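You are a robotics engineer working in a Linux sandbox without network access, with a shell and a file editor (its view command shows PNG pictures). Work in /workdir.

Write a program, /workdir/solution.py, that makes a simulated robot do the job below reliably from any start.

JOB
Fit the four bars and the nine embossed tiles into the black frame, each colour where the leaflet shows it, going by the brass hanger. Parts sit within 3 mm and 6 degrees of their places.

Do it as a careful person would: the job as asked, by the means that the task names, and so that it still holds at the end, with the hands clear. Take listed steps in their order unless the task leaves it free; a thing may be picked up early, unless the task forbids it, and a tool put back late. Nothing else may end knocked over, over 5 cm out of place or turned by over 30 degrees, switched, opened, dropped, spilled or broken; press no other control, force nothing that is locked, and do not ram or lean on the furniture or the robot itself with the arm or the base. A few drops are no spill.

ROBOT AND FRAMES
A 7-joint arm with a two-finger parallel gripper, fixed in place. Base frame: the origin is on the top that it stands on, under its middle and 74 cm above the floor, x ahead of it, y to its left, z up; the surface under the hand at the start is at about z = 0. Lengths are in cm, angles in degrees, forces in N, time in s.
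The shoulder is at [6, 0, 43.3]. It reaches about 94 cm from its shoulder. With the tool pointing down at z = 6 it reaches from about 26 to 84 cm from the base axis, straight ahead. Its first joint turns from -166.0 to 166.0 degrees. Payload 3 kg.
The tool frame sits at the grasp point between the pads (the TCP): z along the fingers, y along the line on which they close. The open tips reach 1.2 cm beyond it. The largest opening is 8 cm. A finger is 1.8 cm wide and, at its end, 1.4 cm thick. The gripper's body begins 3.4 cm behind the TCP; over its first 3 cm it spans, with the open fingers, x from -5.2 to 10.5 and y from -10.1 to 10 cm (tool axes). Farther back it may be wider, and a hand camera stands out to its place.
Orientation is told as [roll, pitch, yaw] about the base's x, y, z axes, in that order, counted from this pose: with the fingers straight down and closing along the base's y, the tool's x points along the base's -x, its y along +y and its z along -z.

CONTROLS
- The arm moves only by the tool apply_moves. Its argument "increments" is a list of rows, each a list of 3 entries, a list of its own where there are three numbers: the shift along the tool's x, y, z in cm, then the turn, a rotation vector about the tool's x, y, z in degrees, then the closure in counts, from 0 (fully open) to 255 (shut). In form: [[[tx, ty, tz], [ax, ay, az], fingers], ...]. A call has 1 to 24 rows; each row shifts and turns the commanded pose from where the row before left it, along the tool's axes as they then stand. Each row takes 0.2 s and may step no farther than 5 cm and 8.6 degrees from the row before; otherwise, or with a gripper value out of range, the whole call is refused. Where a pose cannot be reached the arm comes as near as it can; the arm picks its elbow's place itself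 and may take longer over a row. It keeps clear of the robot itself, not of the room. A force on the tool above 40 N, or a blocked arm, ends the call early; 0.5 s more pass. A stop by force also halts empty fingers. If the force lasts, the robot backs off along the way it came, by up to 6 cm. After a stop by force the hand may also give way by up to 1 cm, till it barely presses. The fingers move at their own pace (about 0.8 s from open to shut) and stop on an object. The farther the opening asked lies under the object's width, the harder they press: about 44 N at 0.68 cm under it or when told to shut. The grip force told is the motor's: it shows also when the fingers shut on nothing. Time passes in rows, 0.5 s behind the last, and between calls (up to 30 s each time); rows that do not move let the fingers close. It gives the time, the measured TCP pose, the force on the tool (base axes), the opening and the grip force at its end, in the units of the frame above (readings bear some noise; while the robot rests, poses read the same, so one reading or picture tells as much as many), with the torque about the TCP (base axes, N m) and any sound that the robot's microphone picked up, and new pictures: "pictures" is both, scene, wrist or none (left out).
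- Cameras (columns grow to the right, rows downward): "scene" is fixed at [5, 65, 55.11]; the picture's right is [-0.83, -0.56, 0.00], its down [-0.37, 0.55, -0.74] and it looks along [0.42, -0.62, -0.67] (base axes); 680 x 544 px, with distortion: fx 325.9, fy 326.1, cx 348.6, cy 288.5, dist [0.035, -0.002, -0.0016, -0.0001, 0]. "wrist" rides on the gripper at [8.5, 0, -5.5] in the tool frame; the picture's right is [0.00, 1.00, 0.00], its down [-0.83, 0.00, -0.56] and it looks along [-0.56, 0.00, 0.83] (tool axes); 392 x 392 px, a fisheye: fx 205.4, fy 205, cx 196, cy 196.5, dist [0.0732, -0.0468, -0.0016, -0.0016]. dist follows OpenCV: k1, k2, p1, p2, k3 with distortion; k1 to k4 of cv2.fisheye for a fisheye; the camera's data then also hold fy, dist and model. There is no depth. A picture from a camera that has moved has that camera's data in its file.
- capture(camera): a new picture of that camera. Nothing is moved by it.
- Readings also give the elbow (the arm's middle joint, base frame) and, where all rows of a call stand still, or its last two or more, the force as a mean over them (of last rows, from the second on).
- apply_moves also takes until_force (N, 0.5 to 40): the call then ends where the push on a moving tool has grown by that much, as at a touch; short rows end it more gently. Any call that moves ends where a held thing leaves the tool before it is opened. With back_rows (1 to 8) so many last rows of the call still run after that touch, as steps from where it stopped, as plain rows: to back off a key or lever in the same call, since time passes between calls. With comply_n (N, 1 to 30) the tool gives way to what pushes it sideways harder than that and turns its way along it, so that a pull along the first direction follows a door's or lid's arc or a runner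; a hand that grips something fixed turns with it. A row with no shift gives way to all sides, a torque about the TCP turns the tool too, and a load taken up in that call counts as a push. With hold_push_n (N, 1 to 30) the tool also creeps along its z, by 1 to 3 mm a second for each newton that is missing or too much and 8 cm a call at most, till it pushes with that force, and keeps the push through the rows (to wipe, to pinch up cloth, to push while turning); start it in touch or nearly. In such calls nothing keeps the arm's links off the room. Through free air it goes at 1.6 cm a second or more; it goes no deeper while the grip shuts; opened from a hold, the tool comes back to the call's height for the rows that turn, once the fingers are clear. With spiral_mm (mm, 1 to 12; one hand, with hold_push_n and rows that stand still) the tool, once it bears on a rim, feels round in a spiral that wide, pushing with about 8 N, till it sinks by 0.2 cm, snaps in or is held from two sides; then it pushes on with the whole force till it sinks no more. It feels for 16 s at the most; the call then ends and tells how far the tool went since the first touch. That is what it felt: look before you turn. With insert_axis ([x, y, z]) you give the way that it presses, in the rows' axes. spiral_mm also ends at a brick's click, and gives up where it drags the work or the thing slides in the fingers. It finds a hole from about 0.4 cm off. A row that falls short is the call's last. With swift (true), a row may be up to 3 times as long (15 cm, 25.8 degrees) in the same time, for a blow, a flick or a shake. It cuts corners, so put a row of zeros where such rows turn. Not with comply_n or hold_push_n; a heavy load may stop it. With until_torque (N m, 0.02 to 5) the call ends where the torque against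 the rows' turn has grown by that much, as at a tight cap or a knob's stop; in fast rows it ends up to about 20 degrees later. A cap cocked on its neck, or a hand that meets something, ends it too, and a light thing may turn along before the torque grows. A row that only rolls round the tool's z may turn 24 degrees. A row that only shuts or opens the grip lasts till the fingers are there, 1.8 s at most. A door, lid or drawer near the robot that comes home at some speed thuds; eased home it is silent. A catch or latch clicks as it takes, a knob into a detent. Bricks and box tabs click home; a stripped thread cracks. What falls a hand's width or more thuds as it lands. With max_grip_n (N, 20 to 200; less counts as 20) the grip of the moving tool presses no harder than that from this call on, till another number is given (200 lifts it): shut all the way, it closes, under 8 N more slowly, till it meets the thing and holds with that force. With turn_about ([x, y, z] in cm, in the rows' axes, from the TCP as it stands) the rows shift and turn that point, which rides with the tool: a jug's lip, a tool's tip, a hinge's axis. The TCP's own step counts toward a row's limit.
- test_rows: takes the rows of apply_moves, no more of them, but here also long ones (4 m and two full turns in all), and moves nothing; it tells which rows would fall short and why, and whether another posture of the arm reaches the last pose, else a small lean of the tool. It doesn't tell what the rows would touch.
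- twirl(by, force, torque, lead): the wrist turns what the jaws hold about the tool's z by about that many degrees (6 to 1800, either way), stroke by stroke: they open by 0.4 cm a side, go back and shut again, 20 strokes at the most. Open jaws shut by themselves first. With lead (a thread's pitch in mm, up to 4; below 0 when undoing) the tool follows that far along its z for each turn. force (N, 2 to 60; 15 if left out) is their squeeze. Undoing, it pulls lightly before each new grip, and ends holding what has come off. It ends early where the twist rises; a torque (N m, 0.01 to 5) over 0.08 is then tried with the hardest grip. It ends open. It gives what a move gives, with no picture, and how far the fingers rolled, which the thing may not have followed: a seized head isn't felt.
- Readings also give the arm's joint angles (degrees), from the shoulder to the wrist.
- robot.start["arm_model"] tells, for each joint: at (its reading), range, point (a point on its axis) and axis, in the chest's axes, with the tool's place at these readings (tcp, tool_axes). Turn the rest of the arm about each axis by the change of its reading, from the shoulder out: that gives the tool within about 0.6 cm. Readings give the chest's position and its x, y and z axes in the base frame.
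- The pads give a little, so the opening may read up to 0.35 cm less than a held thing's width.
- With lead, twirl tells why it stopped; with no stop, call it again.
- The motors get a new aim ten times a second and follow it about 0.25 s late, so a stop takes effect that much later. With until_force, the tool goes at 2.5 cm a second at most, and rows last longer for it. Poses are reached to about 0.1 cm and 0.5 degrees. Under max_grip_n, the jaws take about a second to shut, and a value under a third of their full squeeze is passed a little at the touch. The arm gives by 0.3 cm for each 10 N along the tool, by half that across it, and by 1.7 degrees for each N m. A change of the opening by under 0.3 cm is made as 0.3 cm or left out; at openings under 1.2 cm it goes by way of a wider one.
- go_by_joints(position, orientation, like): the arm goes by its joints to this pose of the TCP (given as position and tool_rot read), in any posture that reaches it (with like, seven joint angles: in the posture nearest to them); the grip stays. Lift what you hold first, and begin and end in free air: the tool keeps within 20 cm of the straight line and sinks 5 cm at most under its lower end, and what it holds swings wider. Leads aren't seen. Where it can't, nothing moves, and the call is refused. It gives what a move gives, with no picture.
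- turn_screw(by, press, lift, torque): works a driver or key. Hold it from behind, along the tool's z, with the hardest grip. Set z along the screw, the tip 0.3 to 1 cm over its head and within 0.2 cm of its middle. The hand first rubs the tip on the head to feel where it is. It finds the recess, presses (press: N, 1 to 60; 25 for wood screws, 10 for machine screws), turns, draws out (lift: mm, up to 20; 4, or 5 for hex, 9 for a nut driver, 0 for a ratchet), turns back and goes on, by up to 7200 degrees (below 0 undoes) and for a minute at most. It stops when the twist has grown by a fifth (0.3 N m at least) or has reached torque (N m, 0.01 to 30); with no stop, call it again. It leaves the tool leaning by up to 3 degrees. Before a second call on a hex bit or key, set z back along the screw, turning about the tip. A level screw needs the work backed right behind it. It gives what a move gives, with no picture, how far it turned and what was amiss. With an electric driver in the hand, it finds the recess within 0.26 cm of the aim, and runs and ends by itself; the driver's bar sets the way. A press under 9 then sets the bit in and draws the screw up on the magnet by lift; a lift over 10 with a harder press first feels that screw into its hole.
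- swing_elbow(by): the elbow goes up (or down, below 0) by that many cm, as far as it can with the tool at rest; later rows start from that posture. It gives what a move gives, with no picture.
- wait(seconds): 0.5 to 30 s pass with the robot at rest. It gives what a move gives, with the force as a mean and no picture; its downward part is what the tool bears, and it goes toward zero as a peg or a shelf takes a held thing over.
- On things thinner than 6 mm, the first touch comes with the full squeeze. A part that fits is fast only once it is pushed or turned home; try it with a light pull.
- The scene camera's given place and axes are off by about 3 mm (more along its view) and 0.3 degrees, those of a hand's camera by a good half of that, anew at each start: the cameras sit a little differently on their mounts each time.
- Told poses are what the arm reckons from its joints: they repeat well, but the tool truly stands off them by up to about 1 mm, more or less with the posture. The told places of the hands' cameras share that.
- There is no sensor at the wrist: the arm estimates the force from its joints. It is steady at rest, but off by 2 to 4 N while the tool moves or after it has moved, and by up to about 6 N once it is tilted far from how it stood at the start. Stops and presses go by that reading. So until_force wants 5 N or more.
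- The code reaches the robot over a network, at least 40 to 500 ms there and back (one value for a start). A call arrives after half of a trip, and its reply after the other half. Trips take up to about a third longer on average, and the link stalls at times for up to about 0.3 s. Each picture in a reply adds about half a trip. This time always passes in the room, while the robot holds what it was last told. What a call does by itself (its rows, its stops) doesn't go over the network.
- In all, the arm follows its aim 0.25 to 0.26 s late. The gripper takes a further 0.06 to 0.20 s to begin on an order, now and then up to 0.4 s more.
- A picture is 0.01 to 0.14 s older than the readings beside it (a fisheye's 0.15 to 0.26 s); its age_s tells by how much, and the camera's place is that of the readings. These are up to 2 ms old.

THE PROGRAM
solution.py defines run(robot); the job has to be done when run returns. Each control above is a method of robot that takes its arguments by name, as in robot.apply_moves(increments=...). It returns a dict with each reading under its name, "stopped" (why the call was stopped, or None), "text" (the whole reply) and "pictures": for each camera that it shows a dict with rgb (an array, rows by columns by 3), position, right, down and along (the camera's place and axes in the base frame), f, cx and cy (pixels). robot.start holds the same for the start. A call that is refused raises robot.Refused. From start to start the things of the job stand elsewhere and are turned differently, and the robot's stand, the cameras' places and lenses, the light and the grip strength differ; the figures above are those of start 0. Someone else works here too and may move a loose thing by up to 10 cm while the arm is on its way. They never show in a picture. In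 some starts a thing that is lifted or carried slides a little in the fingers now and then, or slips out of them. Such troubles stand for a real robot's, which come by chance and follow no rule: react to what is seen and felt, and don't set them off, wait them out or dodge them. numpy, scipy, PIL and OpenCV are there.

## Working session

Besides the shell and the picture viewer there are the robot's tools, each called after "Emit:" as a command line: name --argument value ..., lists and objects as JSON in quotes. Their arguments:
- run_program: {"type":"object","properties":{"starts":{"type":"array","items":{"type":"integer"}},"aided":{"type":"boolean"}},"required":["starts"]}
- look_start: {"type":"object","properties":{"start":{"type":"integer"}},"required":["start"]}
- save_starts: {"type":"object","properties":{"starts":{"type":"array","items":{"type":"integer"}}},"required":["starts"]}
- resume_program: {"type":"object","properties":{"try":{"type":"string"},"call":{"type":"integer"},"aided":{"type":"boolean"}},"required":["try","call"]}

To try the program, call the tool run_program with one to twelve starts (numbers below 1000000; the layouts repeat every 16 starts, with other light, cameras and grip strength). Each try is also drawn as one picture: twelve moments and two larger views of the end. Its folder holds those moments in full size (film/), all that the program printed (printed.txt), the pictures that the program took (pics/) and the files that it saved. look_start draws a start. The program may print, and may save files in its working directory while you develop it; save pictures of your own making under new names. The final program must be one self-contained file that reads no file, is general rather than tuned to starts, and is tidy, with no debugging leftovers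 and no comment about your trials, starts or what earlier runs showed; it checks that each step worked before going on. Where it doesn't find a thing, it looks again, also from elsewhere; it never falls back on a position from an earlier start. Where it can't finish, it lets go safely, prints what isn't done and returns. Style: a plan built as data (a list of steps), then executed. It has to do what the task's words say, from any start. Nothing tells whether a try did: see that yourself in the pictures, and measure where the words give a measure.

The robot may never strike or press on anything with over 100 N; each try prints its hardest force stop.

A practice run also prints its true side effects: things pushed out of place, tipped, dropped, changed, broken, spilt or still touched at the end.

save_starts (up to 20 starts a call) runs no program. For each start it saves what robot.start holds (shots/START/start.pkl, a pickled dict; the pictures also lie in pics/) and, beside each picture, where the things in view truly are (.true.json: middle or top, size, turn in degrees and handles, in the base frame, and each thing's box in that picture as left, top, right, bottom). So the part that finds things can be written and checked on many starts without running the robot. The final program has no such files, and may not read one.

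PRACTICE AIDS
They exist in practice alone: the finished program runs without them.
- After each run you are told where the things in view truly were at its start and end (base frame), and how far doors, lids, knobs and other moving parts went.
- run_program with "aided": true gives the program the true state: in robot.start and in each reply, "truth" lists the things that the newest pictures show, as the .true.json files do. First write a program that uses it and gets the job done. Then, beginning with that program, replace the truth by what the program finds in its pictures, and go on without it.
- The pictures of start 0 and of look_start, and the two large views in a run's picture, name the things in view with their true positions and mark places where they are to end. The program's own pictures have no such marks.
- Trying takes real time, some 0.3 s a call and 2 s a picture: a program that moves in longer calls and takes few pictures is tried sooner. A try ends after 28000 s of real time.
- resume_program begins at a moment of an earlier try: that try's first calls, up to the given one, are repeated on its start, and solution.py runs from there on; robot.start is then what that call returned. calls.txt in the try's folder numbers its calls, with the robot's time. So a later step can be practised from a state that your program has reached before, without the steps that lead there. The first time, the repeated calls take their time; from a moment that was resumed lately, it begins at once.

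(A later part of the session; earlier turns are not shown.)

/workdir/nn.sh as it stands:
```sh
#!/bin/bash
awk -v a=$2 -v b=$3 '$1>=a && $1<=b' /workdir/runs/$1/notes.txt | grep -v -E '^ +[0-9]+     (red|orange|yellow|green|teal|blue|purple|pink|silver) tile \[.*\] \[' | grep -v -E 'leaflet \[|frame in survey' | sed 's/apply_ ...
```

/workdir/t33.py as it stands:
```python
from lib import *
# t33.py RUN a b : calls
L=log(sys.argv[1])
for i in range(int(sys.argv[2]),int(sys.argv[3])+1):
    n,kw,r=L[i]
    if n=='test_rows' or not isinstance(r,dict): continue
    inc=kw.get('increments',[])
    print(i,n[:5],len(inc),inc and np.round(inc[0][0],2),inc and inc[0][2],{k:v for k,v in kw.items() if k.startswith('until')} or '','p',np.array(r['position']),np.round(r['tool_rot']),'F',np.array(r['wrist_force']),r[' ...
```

Emit:
run_program --starts '[64,65,66,67,68,69,70,71,72,73,74,75]'

```text
start 64: the program ran to its end; ended at 599 s after 341 calls; force stops 0; side effects: none; picture: runs/024_start64/film.png
truly, at the start (base frame, cm): tile frame middle [31.1, 17.7, 0.9], turned -88.0 degrees; dark bar middle [20.9, 40.7, 1.4], turned -80.0 degrees; dark bar middle [30.2, 50.1, 1.4], turned -83.0 degrees; pale bar middle [25.3, 45.9, 1.4], turned 104.0 degrees; pale bar middle [40.8, 47.2, 1.4], turned 114.0 degrees; purple embossed tile middle [33.0, -6.9, 1.9], turned -56.0 degrees; orange embossed tile middle [42.0, -14.3, 1.9], turned 14.0 degrees; teal embossed tile middle [21.1, -6.0, 1.9], turned -88.0 degrees; green embossed tile middle [21.4, -13.6, 1.9], turned -88.0 degrees; silver embossed tile middle [37.5, 3.6, 1.9], turned -177.0 degrees; pink embossed tile middle [20.9, 1.6, 1.9], turned -88.0 degrees; red embossed tile middle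 [40.5, -5.4, 1.9], turned 147.0 degrees; blue embossed tile middle [28.5, 1.8, 1.9], turned -88.0 degrees; yellow embossed tile middle [31.4, -20.2, 1.8], turned -121.0 degrees; frame bar board middle [28.6, 50.9, 0.4], turned -83.0 degrees; tile panel leaflet middle [57.6, 20.2, 13.3], turned -88.0 degrees
truly, at the end (base frame, cm): tile frame middle [30.9, 17.8, 0.9], turned -89.0 degrees; dark bar middle [33.0, 17.8, 1.2], turned -88.0 degrees; dark bar middle [27.6, 17.7, 1.2], turned -89.0 degrees; pale bar middle [30.2, 20.5, 1.2], turned 1.0 degrees; pale bar middle [30.4, 15.0, 1.2], turned 1.0 degrees; purple embossed tile middle [24.8, 23.0, 1.7], turned 2.0 degrees; orange embossed tile middle [24.8, 17.5, 1.7], turned 91.0 degrees; teal embossed tile middle [25.0, 12.2, 1.7], turned -88.0 degrees; green embossed tile middle [30.1, 23.1, 1.7], turned -89.0 degrees; silver embossed tile middle [30.3, 17.9, 1.7], turned -178.0 degrees; pink embossed tile middle [30.4, 12.3, 1.7], turned -88.0 degrees; red embossed tile middle [35.6, 23.3, 1.7], turned -178.0 degrees; blue embossed tile middle [35.6, 18.0, 1.7], turned 2.0 degrees; yellow embossed tile middle [35.7, 12.6, 1.7], turned -88.0 degrees; tile panel leaflet middle [57.6, 20.2, 13.3], turned -88.0 degrees; inked tile board middle [29.7, -6.7, 0.4], turned -88.0 degrees
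 190       press blue tile 0.01
 239     unfolded 0 0 [  36.    4.   16.    0.    0. -177.] [   7.    4.    0.  172.   -1.    4. -175.]
 308     unfolded 0 0 [ 36. -14.  16.   7.   9. -77.] [-31.   7.   6. 162.  22.  19.  31.]
 333       press orange tile -0.02
 341     unfolded 0 0 [ 38.  20.  19.  -0.   0. 126.] [ 30.   4.   2. 160.  -1.  16. -94.]
 341 All four bars and nine tiles sit in the frame.

start 65: the program ran to its end; ended at 528 s after 349 calls; force stops 0; side effects: none; picture: runs/024_start65/film.png
truly, at the start (base frame, cm): tile frame middle [30.5, 23.4, 0.9], turned -89.0 degrees; dark bar middle [17.7, 49.9, 1.4], turned -50.0 degrees; dark bar middle [31.7, 51.9, 1.4], turned -94.0 degrees; pale bar middle [26.7, 52.2, 1.4], turned -94.0 degrees; pale bar middle [41.0, 43.1, 1.4], turned -74.0 degrees; purple embossed tile middle [26.5, -1.8, 1.9], turned -99.0 degrees; orange embossed tile middle [35.2, -6.3, 1.9], turned 160.0 degrees; teal embossed tile middle [19.0, -0.6, 1.9], turned -99.0 degrees; green embossed tile middle [17.8, -8.1, 1.9], turned -99.0 degrees; silver embossed tile middle [38.8, 7.3, 1.9], turned -28.0 degrees; pink embossed tile middle [20.3, 6.9, 1.9], turned -99.0 degrees; red embossed tile middle [40.8, -0.4, 1.9], turned 133.0 degrees; blue embossed tile middle [27.8, 5.7, 1.9], turned -99.0 degrees; yellow embossed tile middle [25.8, -14.5, 1.9], turned -118.0 degrees; frame bar board middle [30.3, 53.0, 0.4], turned -94.0 degrees; tile panel leaflet middle [55.9, 28.1, 13.3], turned -89.0 degrees
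truly, at the end (base frame, cm): tile frame middle [30.1, 23.2, 0.9], turned -89.0 degrees; dark bar middle [26.8, 23.2, 1.2], turned -89.0 degrees; dark bar middle [32.2, 23.2, 1.2], turned -89.0 degrees; pale bar middle [29.5, 20.5, 1.2], turned -179.0 degrees; pale bar middle [29.5, 25.9, 1.2], turned -180.0 degrees; purple embossed tile middle [24.0, 28.6, 1.7], turned -89.0 degrees; orange embossed tile middle [24.1, 23.1, 1.7], turned -179.0 degrees; teal embossed tile middle [24.1, 17.8, 1.7], turned -90.0 degrees; green embossed tile middle [29.4, 28.5, 1.7], turned -89.0 degrees; silver embossed tile middle [29.4, 23.1, 1.7], turned 1.0 degrees; pink embossed tile middle [29.5, 17.8, 1.7], turned -89.0 degrees; red embossed tile middle [34.7, 28.5, 1.7], turned -179.0 degrees; blue embossed tile middle [34.8, 23.2, 1.7], turned 1.0 degrees; yellow embossed tile middle [35.0, 17.9, 1.7], turned -89.0 degrees; tile panel leaflet middle [55.9, 28.1, 13.3], turned -89.0 degrees; inked tile board middle [27.4, -2.9, 0.4], turned -99.0 degrees
  18     unfolded 0 0 [36. 52. 16. -0.  0. 86.] [ 59.  33.   1. 116.  -1.  31. -25.]
 159       press yellow tile 0.01
 275     staging teal tile square_takes
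 293     unfolded 0 0 [  36.    2.   16.  -16.   -0. -179.] [   1.    4.    3.  166.    0.   20. -177.]
 346       press orange tile 0.01
 349     unfolded 0 0 [ 38.  23.  19.   0.   0. 180.] [  35.    6.    1.  157.   -0.   17. -144.]
 349 All four bars and nine tiles sit in the frame.

start 66: the program ran to its end; ended at 1967 s after 1067 calls; force stops 0; side effects: none; picture: runs/024_start66/film.png
truly, at the start (base frame, cm): tile frame middle [33.4, 30.8, 0.9], turned -82.0 degrees; dark bar middle [13.0, 60.2, 1.1], turned -133.0 degrees; dark bar middle [31.5, 59.8, 1.4], turned -90.0 degrees; pale bar middle [25.7, 64.3, 1.4], turned 81.0 degrees; pale bar middle [36.0, 53.4, 1.4], turned 75.0 degrees; purple embossed tile middle [27.4, 3.1, 1.9], turned -53.0 degrees; orange embossed tile middle [42.0, -5.8, 1.7], turned 3.0 degrees; teal embossed tile middle [21.1, 6.2, 1.9], turned -98.0 degrees; green embossed tile middle [20.1, -1.4, 1.9], turned -98.0 degrees; silver embossed tile middle [41.6, 13.9, 1.9], turned -63.0 degrees; pink embossed tile middle [22.1, 13.7, 1.9], turned -98.0 degrees; red embossed tile middle [39.8, 2.0, 1.9], turned -127.0 degrees; blue embossed tile middle [30.2, 14.6, 1.9], turned 131.0 degrees; yellow embossed tile middle [26.4, -5.1, 1.9], turned 89.0 degrees; inked tile board middle [29.5, 4.0, 0.4], turned -98.0 degrees; tile panel leaflet middle [56.3, 40.1, 13.3], turned -89.0 degrees
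truly, at the end (base frame, cm): tile frame middle [35.6, 32.6, 0.9], turned -83.0 degrees; dark bar middle [32.3, 32.2, 1.2], turned -83.0 degrees; dark bar middle [37.7, 32.8, 1.2], turned -83.0 degrees; pale bar middle [25.7, 64.3, 1.4], turned 81.0 degrees; pale bar middle [31.9, 58.8, 1.4], turned 90.0 degrees; purple embossed tile middle [33.9, 7.2, 1.9], turned -53.0 degrees; orange embossed tile middle [42.0, -5.8, 1.7], turned 3.0 degrees; teal embossed tile middle [21.1, 6.2, 1.9], turned -98.0 degrees; green embossed tile middle [20.1, -1.4, 1.9], turned -98.0 degrees; silver embossed tile middle [41.6, 13.9, 1.9], turned -63.0 degrees; pink embossed tile middle [22.1, 13.7, 1.9], turned -98.0 degrees; red embossed tile middle [39.8, 2.0, 1.9], turned -127.0 degrees; blue embossed tile middle [30.2, 14.6, 1.9], turned 131.0 degrees; yellow embossed tile middle [26.4, -5.1, 1.9], turned 89.0 degrees; frame bar board middle [30.0, 60.8, 0.4], turned -90.0 degrees; tile panel leaflet middle [56.3, 40.1, 13.3], turned -89.0 degrees
 0 [36. 50. 16.  0.  0. -0.] [ 60.  32.  -0. 118.   1.  30.  59.]
 808 Trouble at 'fit the first pale bar': the pale bar does not go in
 891 Trouble at 'fit the first pale bar': the pale bar does not go in
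 909     unfolded 0 0 [36. 50. 16. -0. -0. -1.] [ 59.  32.  -0. 119.   0.  30.  60.]
 974 Trouble at 'fit the first pale bar': the pale bar does not go in
 992     unfolded 0 0 [36. 52. 16.  0.  0.  0.] [ 61.  34.  -0. 114.   1.  32.  60.]
1057 Trouble at 'fit the first pale bar': the pale bar does not go in
1067     unfolded 0 0 [38. 58. 19.  0. -0. 90.] [ 60.  38.   2. 101.  -1.  41. -28.]
1067 Not done: fit the first pale bar, fit the second pale bar, fit the red tile, fit the yellow tile, fit the blue tile, fit the green tile, fit the 
1067 Not in the frame: pale bar, pale bar, red tile, orange tile, yellow tile, green tile, teal tile, blue tile, purple tile, pink tile, silver tile

start 67: the program ran to its end; ended at 549 s after 348 calls; force stops 0; side effects: none; picture: runs/024_start67/film.png
truly, at the start (base frame, cm): tile frame middle [29.1, 26.2, 0.9], turned -90.0 degrees; dark bar middle [17.3, 46.3, 1.4], turned -89.0 degrees; dark bar middle [29.3, 50.8, 1.4], turned 77.0 degrees; pale bar middle [25.3, 51.7, 1.4], turned -98.0 degrees; pale bar middle [41.4, 54.2, 1.4], turned -57.0 degrees; purple embossed tile middle [31.2, -2.0, 1.9], turned -134.0 degrees; orange embossed tile middle [39.5, -9.7, 1.9], turned 90.0 degrees; teal embossed tile middle [20.7, -0.6, 1.9], turned -87.0 degrees; green embossed tile middle [23.6, -14.9, 1.8], turned 76.0 degrees; silver embossed tile middle [37.4, 10.4, 1.9], turned -34.0 degrees; pink embossed tile middle [20.4, 7.0, 1.9], turned -87.0 degrees; red embossed tile middle [38.9, 1.6, 1.9], turned 118.0 degrees; blue embossed tile middle [28.3, 9.6, 1.9], turned 140.0 degrees; yellow embossed tile middle [31.8, -12.8, 1.9], turned 143.0 degrees; tile panel leaflet middle [55.2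, 21.8, 13.3], turned -89.0 degrees; frame bar board middle [28.9, 52.3, 0.4], turned -98.0 degrees
truly, at the end (base frame, cm): tile frame middle [29.3, 25.5, 0.9], turned -91.0 degrees; dark bar middle [31.4, 25.5, 1.2], turned -91.0 degrees; dark bar middle [26.0, 25.6, 1.2], turned 89.0 degrees; pale bar middle [28.7, 28.3, 1.2], turned 179.0 degrees; pale bar middle [28.7, 22.8, 1.2], turned -1.0 degrees; purple embossed tile middle [23.4, 31.0, 1.7], turned -91.0 degrees; orange embossed tile middle [23.4, 25.5, 1.7], turned 179.0 degrees; teal embossed tile middle [23.1, 20.2, 1.7], turned -91.0 degrees; green embossed tile middle [28.7, 30.9, 1.7], turned 89.0 degrees; silver embossed tile middle [28.6, 25.4, 1.7], turned -1.0 degrees; pink embossed tile middle [28.6, 20.1, 1.7], turned -91.0 degrees; red embossed tile middle [34.1, 30.9, 1.7], turned -179.0 degrees; blue embossed tile middle [34.0, 25.4, 1.7], turned -180.0 degrees; yellow embossed tile middle [34.0, 20.1, 1.7], turned -180.0 degrees; tile panel leaflet middle [55.2, 21.8, 13.3], turned -89.0 degrees; frame bar board middle [28.9, 52.3, 0.4], turned -98.0 degrees
 112     unfolded 0 0 [36.  1. 16.  0. -0. 27.] [  6.   3.  -2. 172.   2.   4. -26.]
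 226     unfolded 0 0 [ 36.  10.  16.  -0.   0. 147.] [  18.    5.    0.  169.   -2.    6. -127.]
 295     unfolded 0 0 [ 36. -10.  16.   0.   0. -89.] [-18.   5.   0. 170.   2.   6.  70.]
 335       press orange tile 0.05
 345       press purple tile 0.04
 348     unfolded 0 0 [38. 31. 19.  0.  0. -0.] [ 44.  12.   0. 148.   0.  20.  44.]
 348 All four bars and nine tiles sit in the frame.

start 68: the program ran to its end; ended at 720 s after 398 calls; force stops 0; side effects: none; picture: runs/024_start68/film.png
truly, at the start (base frame, cm): tile frame middle [31.6, 19.4, 0.9], turned -80.0 degrees; dark bar middle [18.0, 44.4, 1.4], turned 55.0 degrees; dark bar middle [31.8, 47.8, 1.4], turned 90.0 degrees; pale bar middle [25.6, 46.2, 1.4], turned -92.0 degrees; pale bar middle [40.6, 39.7, 1.4], turned 80.0 degrees; purple embossed tile middle [25.9, -4.9, 1.9], turned -16.0 degrees; orange embossed tile middle [42.9, -15.1, 1.6], turned 56.0 degrees; teal embossed tile middle [19.5, -6.6, 1.9], turned -89.0 degrees; green embossed tile middle [19.7, -14.2, 1.9], turned -89.0 degrees; silver embossed tile middle [42.0, -1.6, 1.7], turned -93.0 degrees; pink embossed tile middle [19.4, 1.0, 1.9], turned -89.0 degrees; red embossed tile middle [34.7, -6.2, 1.9], turned -89.0 degrees; blue embossed tile middle [28.2, 4.7, 1.9], turned 176.0 degrees; yellow embossed tile middle [28.6, -18.9, 1.9], turned 121.0 degrees; frame bar board middle [29.1, 47.1, 0.4], turned -92.0 degrees; tile panel leaflet middle [55.9, 19.8, 13.3], turned -93.0 degrees
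truly, at the end (base frame, cm): tile frame middle [32.3, 20.2, 0.9], turned -82.0 degrees; dark bar middle [29.0, 19.8, 1.2], turned 98.0 degrees; dark bar middle [34.3, 20.5, 1.2], turned 98.0 degrees; pale bar middle [32.0, 17.4, 1.2], turned -172.0 degrees; pale bar middle [31.3, 22.9, 1.2], turned 8.0 degrees; purple embossed tile middle [25.5, 24.9, 1.7], turned 8.0 degrees; orange embossed tile middle [26.2, 19.5, 1.7], turned 98.0 degrees; teal embossed tile middle [27.0, 14.0, 1.7], turned -83.0 degrees; green embossed tile middle [30.9, 25.5, 1.7], turned -83.0 degrees; silver embossed tile middle [31.7, 20.0, 1.7], turned 8.0 degrees; pink embossed tile middle [32.4, 14.7, 1.7], turned -82.0 degrees; red embossed tile middle [36.2, 26.2, 1.7], turned -82.0 degrees; blue embossed tile middle [36.9, 20.8, 1.7], turned -82.0 degrees; yellow embossed tile middle [37.7, 15.4, 1.7], turned -172.0 degrees; tile panel leaflet middle [55.9, 19.8, 13.3], turned -93.0 degrees; frame bar board middle [29.1, 47.1, 0.4], turned -92.0 degrees
 0. 90.] [ 56.  29.   1. 123.  -1.  28. -31.]
 225     unfolded 0 0 [36. -2. 16.  1.  6. -2.] [ -8.   3.   4. 169.   2.  14.  -2.]
 249     unfolded 0 0 [ 36.  -5.  16.   3.  19. -17.] [ -5.   6.  -5. 160.   5.  33.   2.]
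 325       press orange tile 0.36
 326 Trouble at 'fit the orange tile': the orange tile does not sit in its place
 336     staging orange tile square_takes
 336     staging orange tile rough_takes
 339 Trouble at 'fit the orange tile': the orange tile could not be taken where it lay
 348     staging orange tile square_takes
 348     staging orange tile rough_takes
 356 Trouble at 'fit the orange tile': the fingers missed the orange tile
 378       press orange tile 0.02
 390       press teal tile 0.05
 395       press purple tile 0.02
 398     unfolded 0 0 [38. 25. 19.  0.  0. 98.] [ 36.   7.   2. 155.  -0.  18. -59.]
 398 All four bars and nine tiles sit in the frame.

start 69: the program ran to its end; ended at 553 s after 324 calls; force stops 0; side effects: none; picture: runs/024_start69/film.png
truly, at the start (base frame, cm): tile frame middle [28.6, 35.6, 0.9], turned -97.0 degrees; dark bar middle [21.1, 56.3, 1.4], turned -82.0 degrees; dark bar middle [32.3, 61.9, 1.4], turned -85.0 degrees; pale bar middle [27.4, 61.5, 1.4], turned -85.0 degrees; pale bar middle [35.8, 51.6, 1.4], turned -176.0 degrees; purple embossed tile middle [28.0, 7.5, 1.9], turned -90.0 degrees; orange embossed tile middle [35.9, -7.4, 1.7], turned 81.0 degrees; teal embossed tile middle [20.4, 7.5, 1.9], turned -90.0 degrees; green embossed tile middle [20.4, -0.1, 1.9], turned -90.0 degrees; silver embossed tile middle [35.7, 19.4, 1.9], turned 91.0 degrees; pink embossed tile middle [20.4, 15.1, 1.9], turned -90.0 degrees; red embossed tile middle [40.1, 3.8, 1.9], turned -163.0 degrees; blue embossed tile middle [26.5, 20.2, 1.7], turned 116.0 degrees; yellow embossed tile middle [28.0, -0.1, 1.9], turned -90.0 degrees; craft foil roll middle [63.0, -18.0, 7.5], turned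 90.0 degrees; inked tile board middle [29.0, 6.5, 0.4], turned -90.0 degrees
truly, at the end (base frame, cm): tile frame middle [28.0, 35.4, 0.9], turned -97.0 degrees; dark bar middle [30.1, 35.1, 1.2], turned -97.0 degrees; dark bar middle [24.7, 35.8, 1.2], turned -97.0 degrees; pale bar middle [27.1, 32.7, 1.2], turned 173.0 degrees; pale bar middle [27.7, 38.1, 1.2], turned 173.0 degrees; purple embossed tile middle [22.7, 41.4, 1.7], turned -99.0 degrees; orange embossed tile middle [22.0, 36.0, 1.7], turned 173.0 degrees; teal embossed tile middle [21.3, 30.7, 1.7], turned -98.0 degrees; green embossed tile middle [28.1, 40.7, 1.7], turned -98.0 degrees; silver embossed tile middle [27.4, 35.5, 1.7], turned 83.0 degrees; pink embossed tile middle [26.6, 30.0, 1.7], turned -97.0 degrees; red embossed tile middle [33.3, 40.0, 1.7], turned -97.0 degrees; blue embossed tile middle [32.7, 34.7, 1.7], turned 83.0 degrees; yellow embossed tile middle [32.1, 29.5, 1.7], turned -7.0 degrees; tile panel leaflet middle [57.9, 42.3, 13.3], turned -91.0 degrees; frame bar board middle [30.8, 62.8, 0.4], turned -85.0 degrees
 299     unfolded 0 0 [ 38.   2.  19.  -0.   0. -45.] [  0.  -3.   4. 170.   1.  13.  49.]
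 321       press purple tile 0.02
 324     unfolded 0 0 [38. 42. 19.  0.  0. -7.] [ 51.  20.   1. 132.  -0.  27.  60.]
 324 All four bars and nine tiles sit in the frame.

start 70: the program ran to its end; ended at 600 s after 342 calls; force stops 0; side effects: none; picture: runs/024_start70/film.png
truly, at the start (base frame, cm): tile frame middle [35.0, 31.9, 0.9], turned -91.0 degrees; dark bar middle [14.6, 52.7, 1.1], turned -123.0 degrees; dark bar middle [32.0, 58.2, 1.4], turned -104.0 degrees; pale bar middle [26.3, 60.6, 1.4], turned -90.0 degrees; pale bar middle [38.7, 54.4, 1.4], turned -99.0 degrees; purple embossed tile middle [29.5, 6.7, 1.9], turned 6.0 degrees; orange embossed tile middle [42.4, -5.4, 1.6], turned 74.0 degrees; teal embossed tile middle [20.3, 8.7, 1.9], turned -94.0 degrees; green embossed tile middle [19.8, 1.1, 1.9], turned -94.0 degrees; silver embossed tile middle [35.9, 15.4, 1.9], turned -94.0 degrees; pink embossed tile middle [22.4, 15.7, 1.9], turned -25.0 degrees; red embossed tile middle [36.1, 6.1, 1.9], turned 148.0 degrees; blue embossed tile middle [28.4, 15.8, 1.9], turned -94.0 degrees; yellow embossed tile middle [27.4, 0.7, 1.9], turned -94.0 degrees; tile panel leaflet middle [56.8, 42.5, 13.3], turned -91.0 degrees; inked tile board middle [28.8, 7.2, 0.4], turned -94.0 degrees
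truly, at the end (base frame, cm): tile frame middle [34.7, 31.7, 0.9], turned -90.0 degrees; dark bar middle [31.4, 31.7, 1.2], turned -89.0 degrees; dark bar middle [36.8, 31.7, 1.2], turned -89.0 degrees; pale bar middle [34.2, 28.9, 1.2], turned -180.0 degrees; pale bar middle [34.1, 34.4, 1.2], turned -180.0 degrees; purple embossed tile middle [28.6, 37.0, 1.7], turned 0.0 degrees; orange embossed tile middle [28.6, 31.5, 1.7], turned 91.0 degrees; teal embossed tile middle [28.7, 26.2, 1.7], turned -90.0 degrees; green embossed tile middle [34.0, 37.0, 1.7], turned -90.0 degrees; silver embossed tile middle [34.0, 31.6, 1.7], turned -89.0 degrees; pink embossed tile middle [34.1, 26.2, 1.7], turned 0.0 degrees; red embossed tile middle [39.3, 37.1, 1.7], turned -179.0 degrees; blue embossed tile middle [39.4, 31.7, 1.7], turned -89.0 degrees; yellow embossed tile middle [39.5, 26.4, 1.7], turned 0.0 degrees; tile panel leaflet middle [56.8, 42.5, 13.3], turned -91.0 degrees; inked tile board middle [28.8, 7.2, 0.4], turned -94.0 degrees
 132       press red tile 0.03
 181     staging green tile square_takes
 182     unfolded 0 0 [ 36.   1.  16.  47.  -1. 170.] [  -3.   11.    4.  152.    2.   48. -177.]
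 245       press pink tile 0.02
 342     unfolded 0 0 [ 38.  33.  19.   0.  -0. 139.] [ 44.  13.   2. 145.  -1.  22. -92.]
 342 All four bars and nine tiles sit in the frame.

start 71: the program ran to its end; ended at 540 s after 324 calls; force stops 0; side effects: none; picture: runs/024_start71/film.png
truly, at the start (base frame, cm): tile frame middle [28.8, 34.5, 0.9], turned -83.0 degrees; dark bar middle [18.0, 57.2, 1.4], turned -53.0 degrees; dark bar middle [29.4, 62.8, 1.4], turned -79.0 degrees; pale bar middle [28.4, 54.6, 1.4], turned 101.0 degrees; pale bar middle [34.7, 69.2, 1.4], turned 77.0 degrees; purple embossed tile middle [28.2, 10.9, 1.9], turned 31.0 degrees; orange embossed tile middle [42.3, -1.0, 1.7], turned -72.0 degrees; teal embossed tile middle [21.3, 10.4, 1.9], turned -99.0 degrees; green embossed tile middle [20.2, 2.9, 1.9], turned -99.0 degrees; silver embossed tile middle [42.2, 18.8, 1.9], turned 89.0 degrees; pink embossed tile middle [22.5, 17.9, 1.9], turned -99.0 degrees; red embossed tile middle [39.3, 13.0, 1.9], turned -162.0 degrees; blue embossed tile middle [30.0, 18.3, 1.9], turned 123.0 degrees; yellow embossed tile middle [28.9, -1.1, 1.9], turned 29.0 degrees; tile panel leaflet middle [58.5, 39.1, 13.3], turned -90.0 degrees; inked tile board middle [29.7, 8.1, 0.4], turned -99.0 degrees
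truly, at the end (base frame, cm): tile frame middle [29.0, 34.0, 0.9], turned -83.0 degrees; dark bar middle [31.0, 34.3, 1.2], turned -82.0 degrees; dark bar middle [25.7, 33.6, 1.2], turned -83.0 degrees; pale bar middle [28.0, 36.6, 1.2], turned 7.0 degrees; pale bar middle [28.7, 31.2, 1.2], turned 7.0 degrees; purple embossed tile middle [22.4, 38.5, 1.7], turned 7.0 degrees; orange embossed tile middle [22.9, 33.2, 1.7], turned 7.0 degrees; teal embossed tile middle [23.6, 27.8, 1.7], turned -83.0 degrees; green embossed tile middle [27.6, 39.4, 1.7], turned -83.0 degrees; silver embossed tile middle [28.3, 33.9, 1.7], turned 98.0 degrees; pink embossed tile middle [29.0, 28.6, 1.7], turned -83.0 degrees; red embossed tile middle [32.9, 39.8, 1.7], turned -83.0 degrees; blue embossed tile middle [33.6, 34.6, 1.7], turned 98.0 degrees; yellow embossed tile middle [34.3, 29.3, 1.7], turned 97.0 degrees; tile panel leaflet middle [58.5, 39.1, 13.3], turned -90.0 degrees; inked tile board middle [29.7, 8.1, 0.4], turned -99.0 degrees
 135       press red tile 0.01
 181     unfolded 0 0 [ 36.   3.  16.  39.  -3. 167.] [  -1.    9.    4.  156.    7.   41. -175.]
 249     unfolded 0 0 [36. 11. 16. -3. 10. 30.] [ 22.   6.  -2. 163.  -5.  21.  -5.]
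 324     unfolded 0 0 [ 38.  35.  19.   0.  -0. 147.] [ 46.  15.   2. 142.  -1.  23. -98.]
 324 All four bars and nine tiles sit in the frame.

start 72: the program ran to its end; ended at 527 s after 325 calls; force stops 0; side effects: none; picture: runs/024_start72/film.png
truly, at the start (base frame, cm): tile frame middle [33.0, 35.3, 0.9], turned -89.0 degrees; dark bar middle [13.4, 55.9, 1.1], turned 54.0 degrees; dark bar middle [30.5, 62.4, 1.4], turned -93.0 degrees; pale bar middle [25.5, 62.6, 1.4], turned -93.0 degrees; pale bar middle [35.9, 54.5, 1.4], turned 97.0 degrees; purple embossed tile middle [28.4, 7.0, 1.9], turned -89.0 degrees; orange embossed tile middle [43.0, -6.0, 1.8], turned -109.0 degrees; teal embossed tile middle [20.8, 6.9, 1.9], turned -89.0 degrees; green embossed tile middle [20.9, -0.7, 1.9], turned -89.0 degrees; silver embossed tile middle [36.4, 13.3, 1.9], turned -175.0 degrees; pink embossed tile middle [20.8, 14.5, 1.9], turned -89.0 degrees; red embossed tile middle [37.8, 7.0, 1.9], turned 146.0 degrees; blue embossed tile middle [33.6, 20.2, 1.6], turned 90.0 degrees; yellow embossed tile middle [34.9, -4.9, 1.9], turned -50.0 degrees; frame bar board middle [29.1, 63.4, 0.4], turned -93.0 degrees
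truly, at the end (base frame, cm): tile frame middle [32.8, 34.5, 0.9], turned -89.0 degrees; dark bar middle [29.5, 34.5, 1.2], turned 91.0 degrees; dark bar middle [34.9, 34.6, 1.2], turned -89.0 degrees; pale bar middle [32.3, 31.8, 1.2], turned -179.0 degrees; pale bar middle [32.1, 37.2, 1.2], turned 1.0 degrees; purple embossed tile middle [26.7, 39.7, 1.7], turned -90.0 degrees; orange embossed tile middle [26.7, 34.3, 1.7], turned -89.0 degrees; teal embossed tile middle [26.8, 28.9, 1.7], turned -88.0 degrees; green embossed tile middle [32.0, 39.8, 1.7], turned -89.0 degrees; silver embossed tile middle [32.1, 34.4, 1.7], turned -179.0 degrees; pink embossed tile middle [32.2, 29.1, 1.7], turned -89.0 degrees; red embossed tile middle [37.4, 40.0, 1.7], turned -178.0 degrees; blue embossed tile middle [37.5, 34.6, 1.7], turned 92.0 degrees; yellow embossed tile middle [37.8, 29.3, 1.7], turned 1.0 degrees; tile panel leaflet middle [58.1, 36.2, 13.3], turned -90.0 degrees; frame bar board middle [29.1, 63.4, 0.4], turned -93.0 degrees
  18     unfolded 0 0 [36. 62. 16. -0.  0. 87.] [ 64.  46.  -0.  92.   0.  42. -23.]
 248     unfolded 0 0 [36.  7. 16. -0. 10. -0.] [ 13.   4.   0. 165.   6.  20.   7.]
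 295       press teal tile 0.01
 325     unfolded 0 0 [ 38.  36.  19.   0.   0. 143.] [ 46.  15.   2. 141.  -1.  24. -94.]
 325 All four bars and nine tiles sit in the frame.

start 73: the program ran to its end; ended at 644 s after 403 calls; force stops 0; side effects: none; picture: runs/024_start73/film.png
truly, at the start (base frame, cm): tile frame middle [30.0, 34.6, 0.9], turned -5.0 degrees; dark bar middle [19.6, 54.6, 1.4], turned 108.0 degrees; dark bar middle [29.6, 61.3, 1.4], turned -81.0 degrees; pale bar middle [24.6, 60.6, 1.4], turned -81.0 degrees; pale bar middle [40.1, 65.4, 1.4], turned -150.0 degrees; purple embossed tile middle [31.5, 8.6, 1.9], turned -94.0 degrees; orange embossed tile middle [42.9, -1.0, 1.7], turned -93.0 degrees; teal embossed tile middle [20.4, 7.5, 1.9], turned -90.0 degrees; green embossed tile middle [21.7, -5.3, 1.9], turned -97.0 degrees; silver embossed tile middle [35.6, 15.1, 1.9], turned -90.0 degrees; pink embossed tile middle [20.4, 15.1, 1.9], turned -90.0 degrees; red embossed tile middle [42.6, 7.5, 1.8], turned -125.0 degrees; blue embossed tile middle [27.1, 16.9, 1.9], turned 30.0 degrees; yellow embossed tile middle [30.6, -6.2, 1.9], turned 138.0 degrees; inked tile board middle [29.0, 6.5, 0.4], turned -90.0 degrees; craft foil roll middle [63.0, -18.0, 7.5], turned 90.0 degrees
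truly, at the end (base frame, cm): tile frame middle [29.6, 34.5, 0.9], turned -5.0 degrees; dark bar middle [29.8, 36.6, 1.2], turned 175.0 degrees; dark bar middle [29.3, 31.2, 1.2], turned 175.0 degrees; pale bar middle [26.8, 34.1, 1.2], turned -95.0 degrees; pale bar middle [32.2, 33.7, 1.2], turned -95.0 degrees; purple embossed tile middle [23.6, 28.9, 1.7], turned -95.0 degrees; orange embossed tile middle [28.9, 28.5, 1.7], turned -6.0 degrees; teal embossed tile middle [34.3, 28.0, 1.7], turned -5.0 degrees; green embossed tile middle [24.2, 34.3, 1.7], turned -5.0 degrees; silver embossed tile middle [29.5, 33.9, 1.7], turned -95.0 degrees; pink embossed tile middle [34.9, 33.4, 1.7], turned 175.0 degrees; red embossed tile middle [24.7, 39.8, 1.7], turned -95.0 degrees; blue embossed tile middle [29.9, 39.2, 1.7], turned 85.0 degrees; yellow embossed tile middle [35.3, 38.7, 1.7], turned 175.0 degrees; tile panel leaflet middle [57.4, 37.3, 13.3], turned -93.0 degrees; frame bar board middle [28.0, 62.1, 0.4], turned -81.0 degrees
  41     unfolded 0 0 [36. 61. 16. -0. -0. 99.] [ 64.  44.   0.  95.  -0.  41. -35.]
 101 Trouble at 'fit the second pale bar': the pale bar is not seen in the fingers
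 122     unfolded 3 0 [36. 66. 16.  0. -0. 90.] [ 66.  51.  -0.  82.   1.  47. -25.]
 400       press red tile 0.1
 403     unfolded 0 0 [38. 40. 19.  0.  0. 85.] [ 50.  19.   2. 135.  -1.  26. -33.]
 403 All four bars and nine tiles sit in the frame.

start 74: the program ran to its end; ended at 564 s after 350 calls; force stops 0; side effects: none; picture: runs/024_start74/film.png
truly, at the start (base frame, cm): tile frame middle [31.2, 21.4, 0.9], turned -108.0 degrees; dark bar middle [15.5, 45.4, 1.3], turned -148.0 degrees; dark bar middle [31.7, 45.8, 1.4], turned 82.0 degrees; pale bar middle [26.1, 51.7, 1.4], turned -92.0 degrees; pale bar middle [36.1, 51.3, 1.4], turned -92.0 degrees; purple embossed tile middle [27.0, -3.0, 1.9], turned -95.0 degrees; orange embossed tile middle [41.2, -14.0, 1.8], turned 149.0 degrees; teal embossed tile middle [19.6, -4.0, 1.9], turned -94.0 degrees; green embossed tile middle [19.0, -11.6, 1.9], turned -94.0 degrees; silver embossed tile middle [36.8, 5.5, 1.9], turned -140.0 degrees; pink embossed tile middle [20.2, 3.6, 1.9], turned -94.0 degrees; red embossed tile middle [42.3, -4.0, 1.6], turned 95.0 degrees; blue embossed tile middle [27.7, 3.0, 1.9], turned -94.0 degrees; yellow embossed tile middle [26.8, -9.0, 1.9], turned -122.0 degrees; tile panel leaflet middle [56.5, 22.6, 13.3], turned -92.0 degrees; frame bar board middle [29.6, 52.5, 0.4], turned -92.0 degrees
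truly, at the end (base frame, cm): tile frame middle [31.9, 21.5, 0.9], turned -109.0 degrees; dark bar middle [28.8, 22.6, 1.2], turned -109.0 degrees; dark bar middle [33.8, 20.8, 1.2], turned 71.0 degrees; pale bar middle [30.4, 19.1, 1.2], turned 161.0 degrees; pale bar middle [32.2, 24.3, 1.2], turned 161.0 degrees; purple embossed tile middle [28.0, 28.7, 1.7], turned -109.0 degrees; orange embossed tile middle [26.2, 23.4, 1.7], turned -109.0 degrees; teal embossed tile middle [24.4, 18.3, 1.7], turned -109.0 degrees; green embossed tile middle [33.0, 26.8, 1.7], turned 71.0 degrees; silver embossed tile middle [31.3, 21.7, 1.7], turned -109.0 degrees; pink embossed tile middle [29.5, 16.6, 1.7], turned -109.0 degrees; red embossed tile middle [38.0, 25.0, 1.7], turned 161.0 degrees; blue embossed tile middle [36.3, 20.0, 1.7], turned -19.0 degrees; yellow embossed tile middle [34.6, 14.9, 1.7], turned -109.0 degrees; tile panel leaflet middle [56.5, 22.6, 13.3], turned -92.0 degrees; frame bar board middle [29.6, 52.5, 0.4], turned -92.0 degrees
  18     unfolded 0 0 [36. 46. 16.  0.  0. 82.] [ 56.  27.   1. 127.  -1.  26. -25.]
  97 Trouble at 'fit the second pale bar': the fingers missed the pale bar
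 108     unfolded 1 0 [36. 50. 16. -0. -0. 79.] [ 58.  31.   1. 119.  -2.  30. -19.]
 202       press blue tile 0.02
 228     unfolded 0 0 [ 36.   3.  16.  39.  -2. 172.] [   6.    9.   -1.  156.    7.   41. -177.]
 296     unfolded 0 0 [ 36.  -4.  16.  40.  -1. 173.] [  -4.    9.   -3.  155.   -2.   42. -183.]
 319     unfolded 0 0 [ 36. -14.  16.   6.  14.  59.] [-18.   8.  -6. 159. -15.  27. -70.]
 350     unfolded 0 0 [ 38.  23.  19.   0.   0. 130.] [ 36.   6.   0. 156.  -0.  18. -94.]
 350 All four bars and nine tiles sit in the frame.

start 75: the program ran to its end; ended at 614 s after 354 calls; force stops 0; side effects: none; picture: runs/024_start75/film.png
truly, at the start (base frame, cm): tile frame middle [34.3, 14.7, 0.9], turned -88.0 degrees; dark bar middle [16.6, 31.5, 1.3], turned -140.0 degrees; dark bar middle [31.1, 43.0, 1.4], turned -86.0 degrees; pale bar middle [26.1, 42.7, 1.4], turned -86.0 degrees; pale bar middle [38.5, 47.1, 1.4], turned 116.0 degrees; purple embossed tile middle [31.5, -10.3, 1.9], turned -6.0 degrees; orange embossed tile middle [37.5, -24.4, 1.9], turned 78.0 degrees; teal embossed tile middle [23.8, -10.5, 1.9], turned 97.0 degrees; green embossed tile middle [20.8, -19.6, 1.9], turned -92.0 degrees; silver embossed tile middle [40.5, 0.6, 1.6], turned -70.0 degrees; pink embossed tile middle [21.3, -4.4, 1.9], turned -92.0 degrees; red embossed tile middle [43.5, -11.6, 1.7], turned 168.0 degrees; blue embossed tile middle [28.9, -4.7, 1.9], turned -92.0 degrees; yellow embossed tile middle [26.5, -23.0, 1.9], turned 180.0 degrees; craft foil roll middle [63.0, -38.0, 7.5], turned 90.0 degrees; inked tile board middle [29.6, -13.3, 0.4], turned -92.0 degrees
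truly, at the end (base frame, cm): tile frame middle [33.6, 15.0, 0.9], turned -88.0 degrees; dark bar middle [35.7, 15.1, 1.2], turned 92.0 degrees; dark bar middle [30.3, 14.9, 1.2], turned -88.0 degrees; pale bar middle [32.9, 17.7, 1.2], turned -178.0 degrees; pale bar middle [33.0, 12.3, 1.2], turned 2.0 degrees; purple embossed tile middle [27.4, 20.3, 1.7], turned 92.0 degrees; orange embossed tile middle [27.6, 14.9, 1.7], turned -178.0 degrees; teal embossed tile middle [27.7, 9.4, 1.7], turned -179.0 degrees; green embossed tile middle [32.8, 20.3, 1.7], turned 1.0 degrees; silver embossed tile middle [33.0, 15.1, 1.7], turned -89.0 degrees; pink embossed tile middle [33.1, 9.5, 1.7], turned -88.0 degrees; red embossed tile middle [38.1, 20.4, 1.7], turned -178.0 degrees; blue embossed tile middle [38.3, 15.1, 1.7], turned 2.0 degrees; yellow embossed tile middle [38.6, 9.7, 1.7], turned -88.0 degrees; tile panel leaflet middle [58.3, 13.2, 13.3], turned -90.0 degrees; frame bar board middle [29.5, 43.9, 0.4], turned -86.0 degrees
  12     unfolded 0 0 [ 38.  17.  19.   0.   0. 108.] [ 24.   2.   3. 163.  -0.  15. -80.]
  91     unfolded 0 0 [ 36.  47.  16.   0.   0. 116.] [ 57.  28.   1. 125.  -0.  27. -58.]
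 210     staging pink tile square_takes
 210     staging teal tile square_takes
 228     unfolded 0 0 [36. -5. 16.  1. 36. -2.] [ -6.  14.  -1. 148.  -3.  54.  -2.]
 354     unfolded 0 0 [ 38.  17.  19.   0.  -0. 119.] [ 25.   2.   3. 162.  -0.  15. -91.]
 354 All four bars and nine tiles sit in the frame.
```

```bash
cd /workdir && ./nn.sh 024_start66 10 135 140 | head -90
```

```text
 13 hanger [ 0.49 0.03 -0. 0.03]
 13 frame 4 [32.82 30.67 0. 0.05 0.01 7.48] 0.98 [-0.12 -0.01 0.16 -0.09 -0.02 -0.03]
 13 dark bar [31.54 59.74 1.4 0. 0. 89.72] [0.55 0.34]
 13 pale bar [36.05 53.34 1.4 0. -0. 75.27] [0.33 0.23 0.22]
 13 dark bar [13.13 60.23 1.12 1.44 -3.33 46.59] [0.34]
 13 pale bar [25.76 64.32 1.4 0. -0. 80.69] [0.22]
 17 hanger [ 0.3 -0. -0. 0. ]
 17 cells [1. 1. 0.99 1. 1. 1. 1. 0.99 1. ] 0.53 0.07
 19 dark bar [0. 0. 0.9 0. 0. 0. ] 2.6 0.05 67.9
 21 seen [-0.01 0.01 -0. -0. 0. 0.03] 0.0 0.69 [ 49. 52. 18. 99. -26. 34. -7.]
 29 grip [ 0.01 0. 0.01 0.02 -0.11 0.06] [0.62 0.53 0.47]
 29 frame [-0.01 -0.01 0.01 -0.02 0.06 0.05] 0.94
 37 in (1, -1) 0.1 -0.0 [ 1.1 -1. 2.4]
 40 frame [ 0.25 0.16 0.01 -0.01 -0.1 -0.06] 0.94
 40 seat dark bar [-0.08 0. 0.15 -0.09 0.71 -0.1 ] 0.88 0.25
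 42 dark bar [0. 0. 0.9 0. 0. 0. ] 2.6 0.05 96.9
 43 seen [-0.05 -0. 0.01 -0.01 0.38 -0.04] 3.15 0.67 [ 77. 44. 5. 113. -16. 21. 49.]
 49 ## 49 apply_moves stopped in row 2: the held thing left the tool; the commanded pose is now the measured one
 49 Trouble at 'fit the second dark bar': stopped in row 2: the held thing left the tool; the commanded pose is now the measured one
 59 pale bar [25.76 64.25 1.39 -0. 0. 80.71] [0.33 0.32 0.24]
 59 dark bar [12.03 61.16 0.6 -0. -0. 49.75] [0.32]
 59 pale bar [36.06 53.33 1.39 0. -0. 75.28] [0.32 0.24]
 61 dark bar [0. 0. 0.9 0. 0. 0. ] 2.6 0.05 119.7
 63 seen [-0.16 -0.27 0.52 -0.04 -2.78 -1.68] 2.78 0.6 [ 90. 46. -5. 108. 9. 26. 29.]
 71 grip [-0.02 0.01 0.02 -0.19 -0.34 0.04] [0.56 0.49 0.42]
 71 frame [-0.01 0. -0.04 0.03 0.03 -0.02] 0.91
 79 in (1, -1) 0.1 0.02 [-0.3 1.2 3. ]
 82 frame [ 0.29 0.2 0.03 -0. -0.02 -0.2 ] 0.94
 82 seat dark bar [-0.03 -0.03 0.1 -0.82 0.68 -0.14] 0.88 0.21
 84 pale bar [0. 0. 0.9 0. 0. 0. ] 2.6 0.05 181.8
 85 seen [ 0.03 0.01 0.01 -0. 0. -0.05] 0.0 0.72 [ 56. 45. 4. 109. -6. 26. -11.]
 93 grip [-0.09 -0.05 0.04 0.09 -0.09 -0.09] [0.47 0.4 0.36]
 93 frame [ 0.02 0. -0.01 0.03 0.07 -0. ] 0.9
 101 ## 101 touch 5
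 101 in (1, 1) 0.1 0.49 [1.7 0. 1.2]
 104 ## 104 touch 3
 104 in (1, 1) 0.1 0.43 [ 0.7 -0.9 3.9]
 107 grip [-0.02 0.04 0.04 -0.06 1.21 -0.07] [0.54 0.46 0.41]
 107 frame [ 0.16 0.31 -0.01 -0.03 -0.09 0.08] 0.91
 115 ## 115 touch 4
 115 in (1, -1) 0.1 0.53 [0.1 0.8 3.1]
 118 ## 118 touch 3
 118 in (1, -1) 0.1 0.46 [-0.2 -0.8 4.4]
 121 grip [ 0.04 -0.04 0.01 0.07 1.19 0.08] [0.52 0.45 0.4 ]
 121 frame [ 0.3 -0.28 0.02 0.01 0.07 -0.06] 0.88
 129 ## 129 touch 5
 129 in (-1, 1) 0.1 0.49 [ 1.3 -0.3 2.7]
 132 ## 132 touch 3
 132 in (-1, 1) 0.1 0.47 [-0.1 -0.4 2.2]
 135 grip [-0.01 0.01 0.01 -0.01 0.44 -0. ] [0.47 0.44 0.38]
 135 frame [-0.14 0.25 -0.01 -0.04 -0.09 0.15] 0.9
```

```bash
cd /workdir && cat t36.py; python3 t36.py 024_start66 43 63 82; python3 t33.py 024_start66 44 52
```

```text
from lib import *
# t36.py RUN calls... : montage of wrist pictures
L=log(sys.argv[1]); ims=[]
for c in map(int,sys.argv[2:]):
    while not (isinstance(L[c][2],dict) and L[c][2].get('pictures')): c+=1
    im=cv2.resize(L[c][2]['pictures']['wrist']['rgb'][::-1,::-1,::-1],None,fx=1.6,fy=1.6,interpolation=cv2.INTER_CUBIC); cv2.putText(im,str(c),(5,20),0,.7,(0,255,255),2); ims.append(im)
tile_images(ims,3,'m.png')
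45 apply 1 [0.02 0.   2.49] 172  p [12.95 60.    5.52] [-0. -3. 47.] F [ 1.4 -1.   2.6] 2.64 [ 77.  48.   5. 110. -16.  20.  49.] 
46 apply 7 [ 0.  -0.   0.5] 172 {'until_force': 8} p [13.06 60.13  2.02] [-0. -3. 47.] F [-0.1 -0.9  2.2] 2.64 [ 78.  53.   4. 107. -16.  18.  49.] 
47 apply 1 [ 0.  0. -0.] 255  p [13.06 60.13  2.02] [-0. -3. 47.] F [-0.2 -0.8  2.4] 1.14 [ 78.  53.   4. 107. -16.  18.  49.] 
48 apply 2 [ 0.  0. -0.] 255  p [13.06 60.13  2.02] [-0. -3. 47.] F [-0.1 -0.8  2.4] 1.14 [ 78.  53.   4. 107. -16.  18.  49.] 
49 apply 2 [ 0.    0.   -1.47] 255  p [12.87 59.98  4.93] [-0. -3. 47.] F [1.5 0.3 0. ] 0.0 [ 78.  49.   5. 110. -16.  20.  49.] stopped in row 2: 
50 apply 3 [0. 0. 0.] 255  p [12.88 59.99  4.93] [-0. -3. 47.] F [ 1.6  0.1 -0.1] 0.0 [ 78.  49.   5. 110. -16.  20.  49.] 
51 apply 2 [ 0.    0.   -1.54] 255  p [12.79 59.88  7.99] [-0. -3. 47.] F [ 0.9 -0.8  0.7] 0.0 [ 77.  44.   6. 112. -16.  22.  49.] 
```

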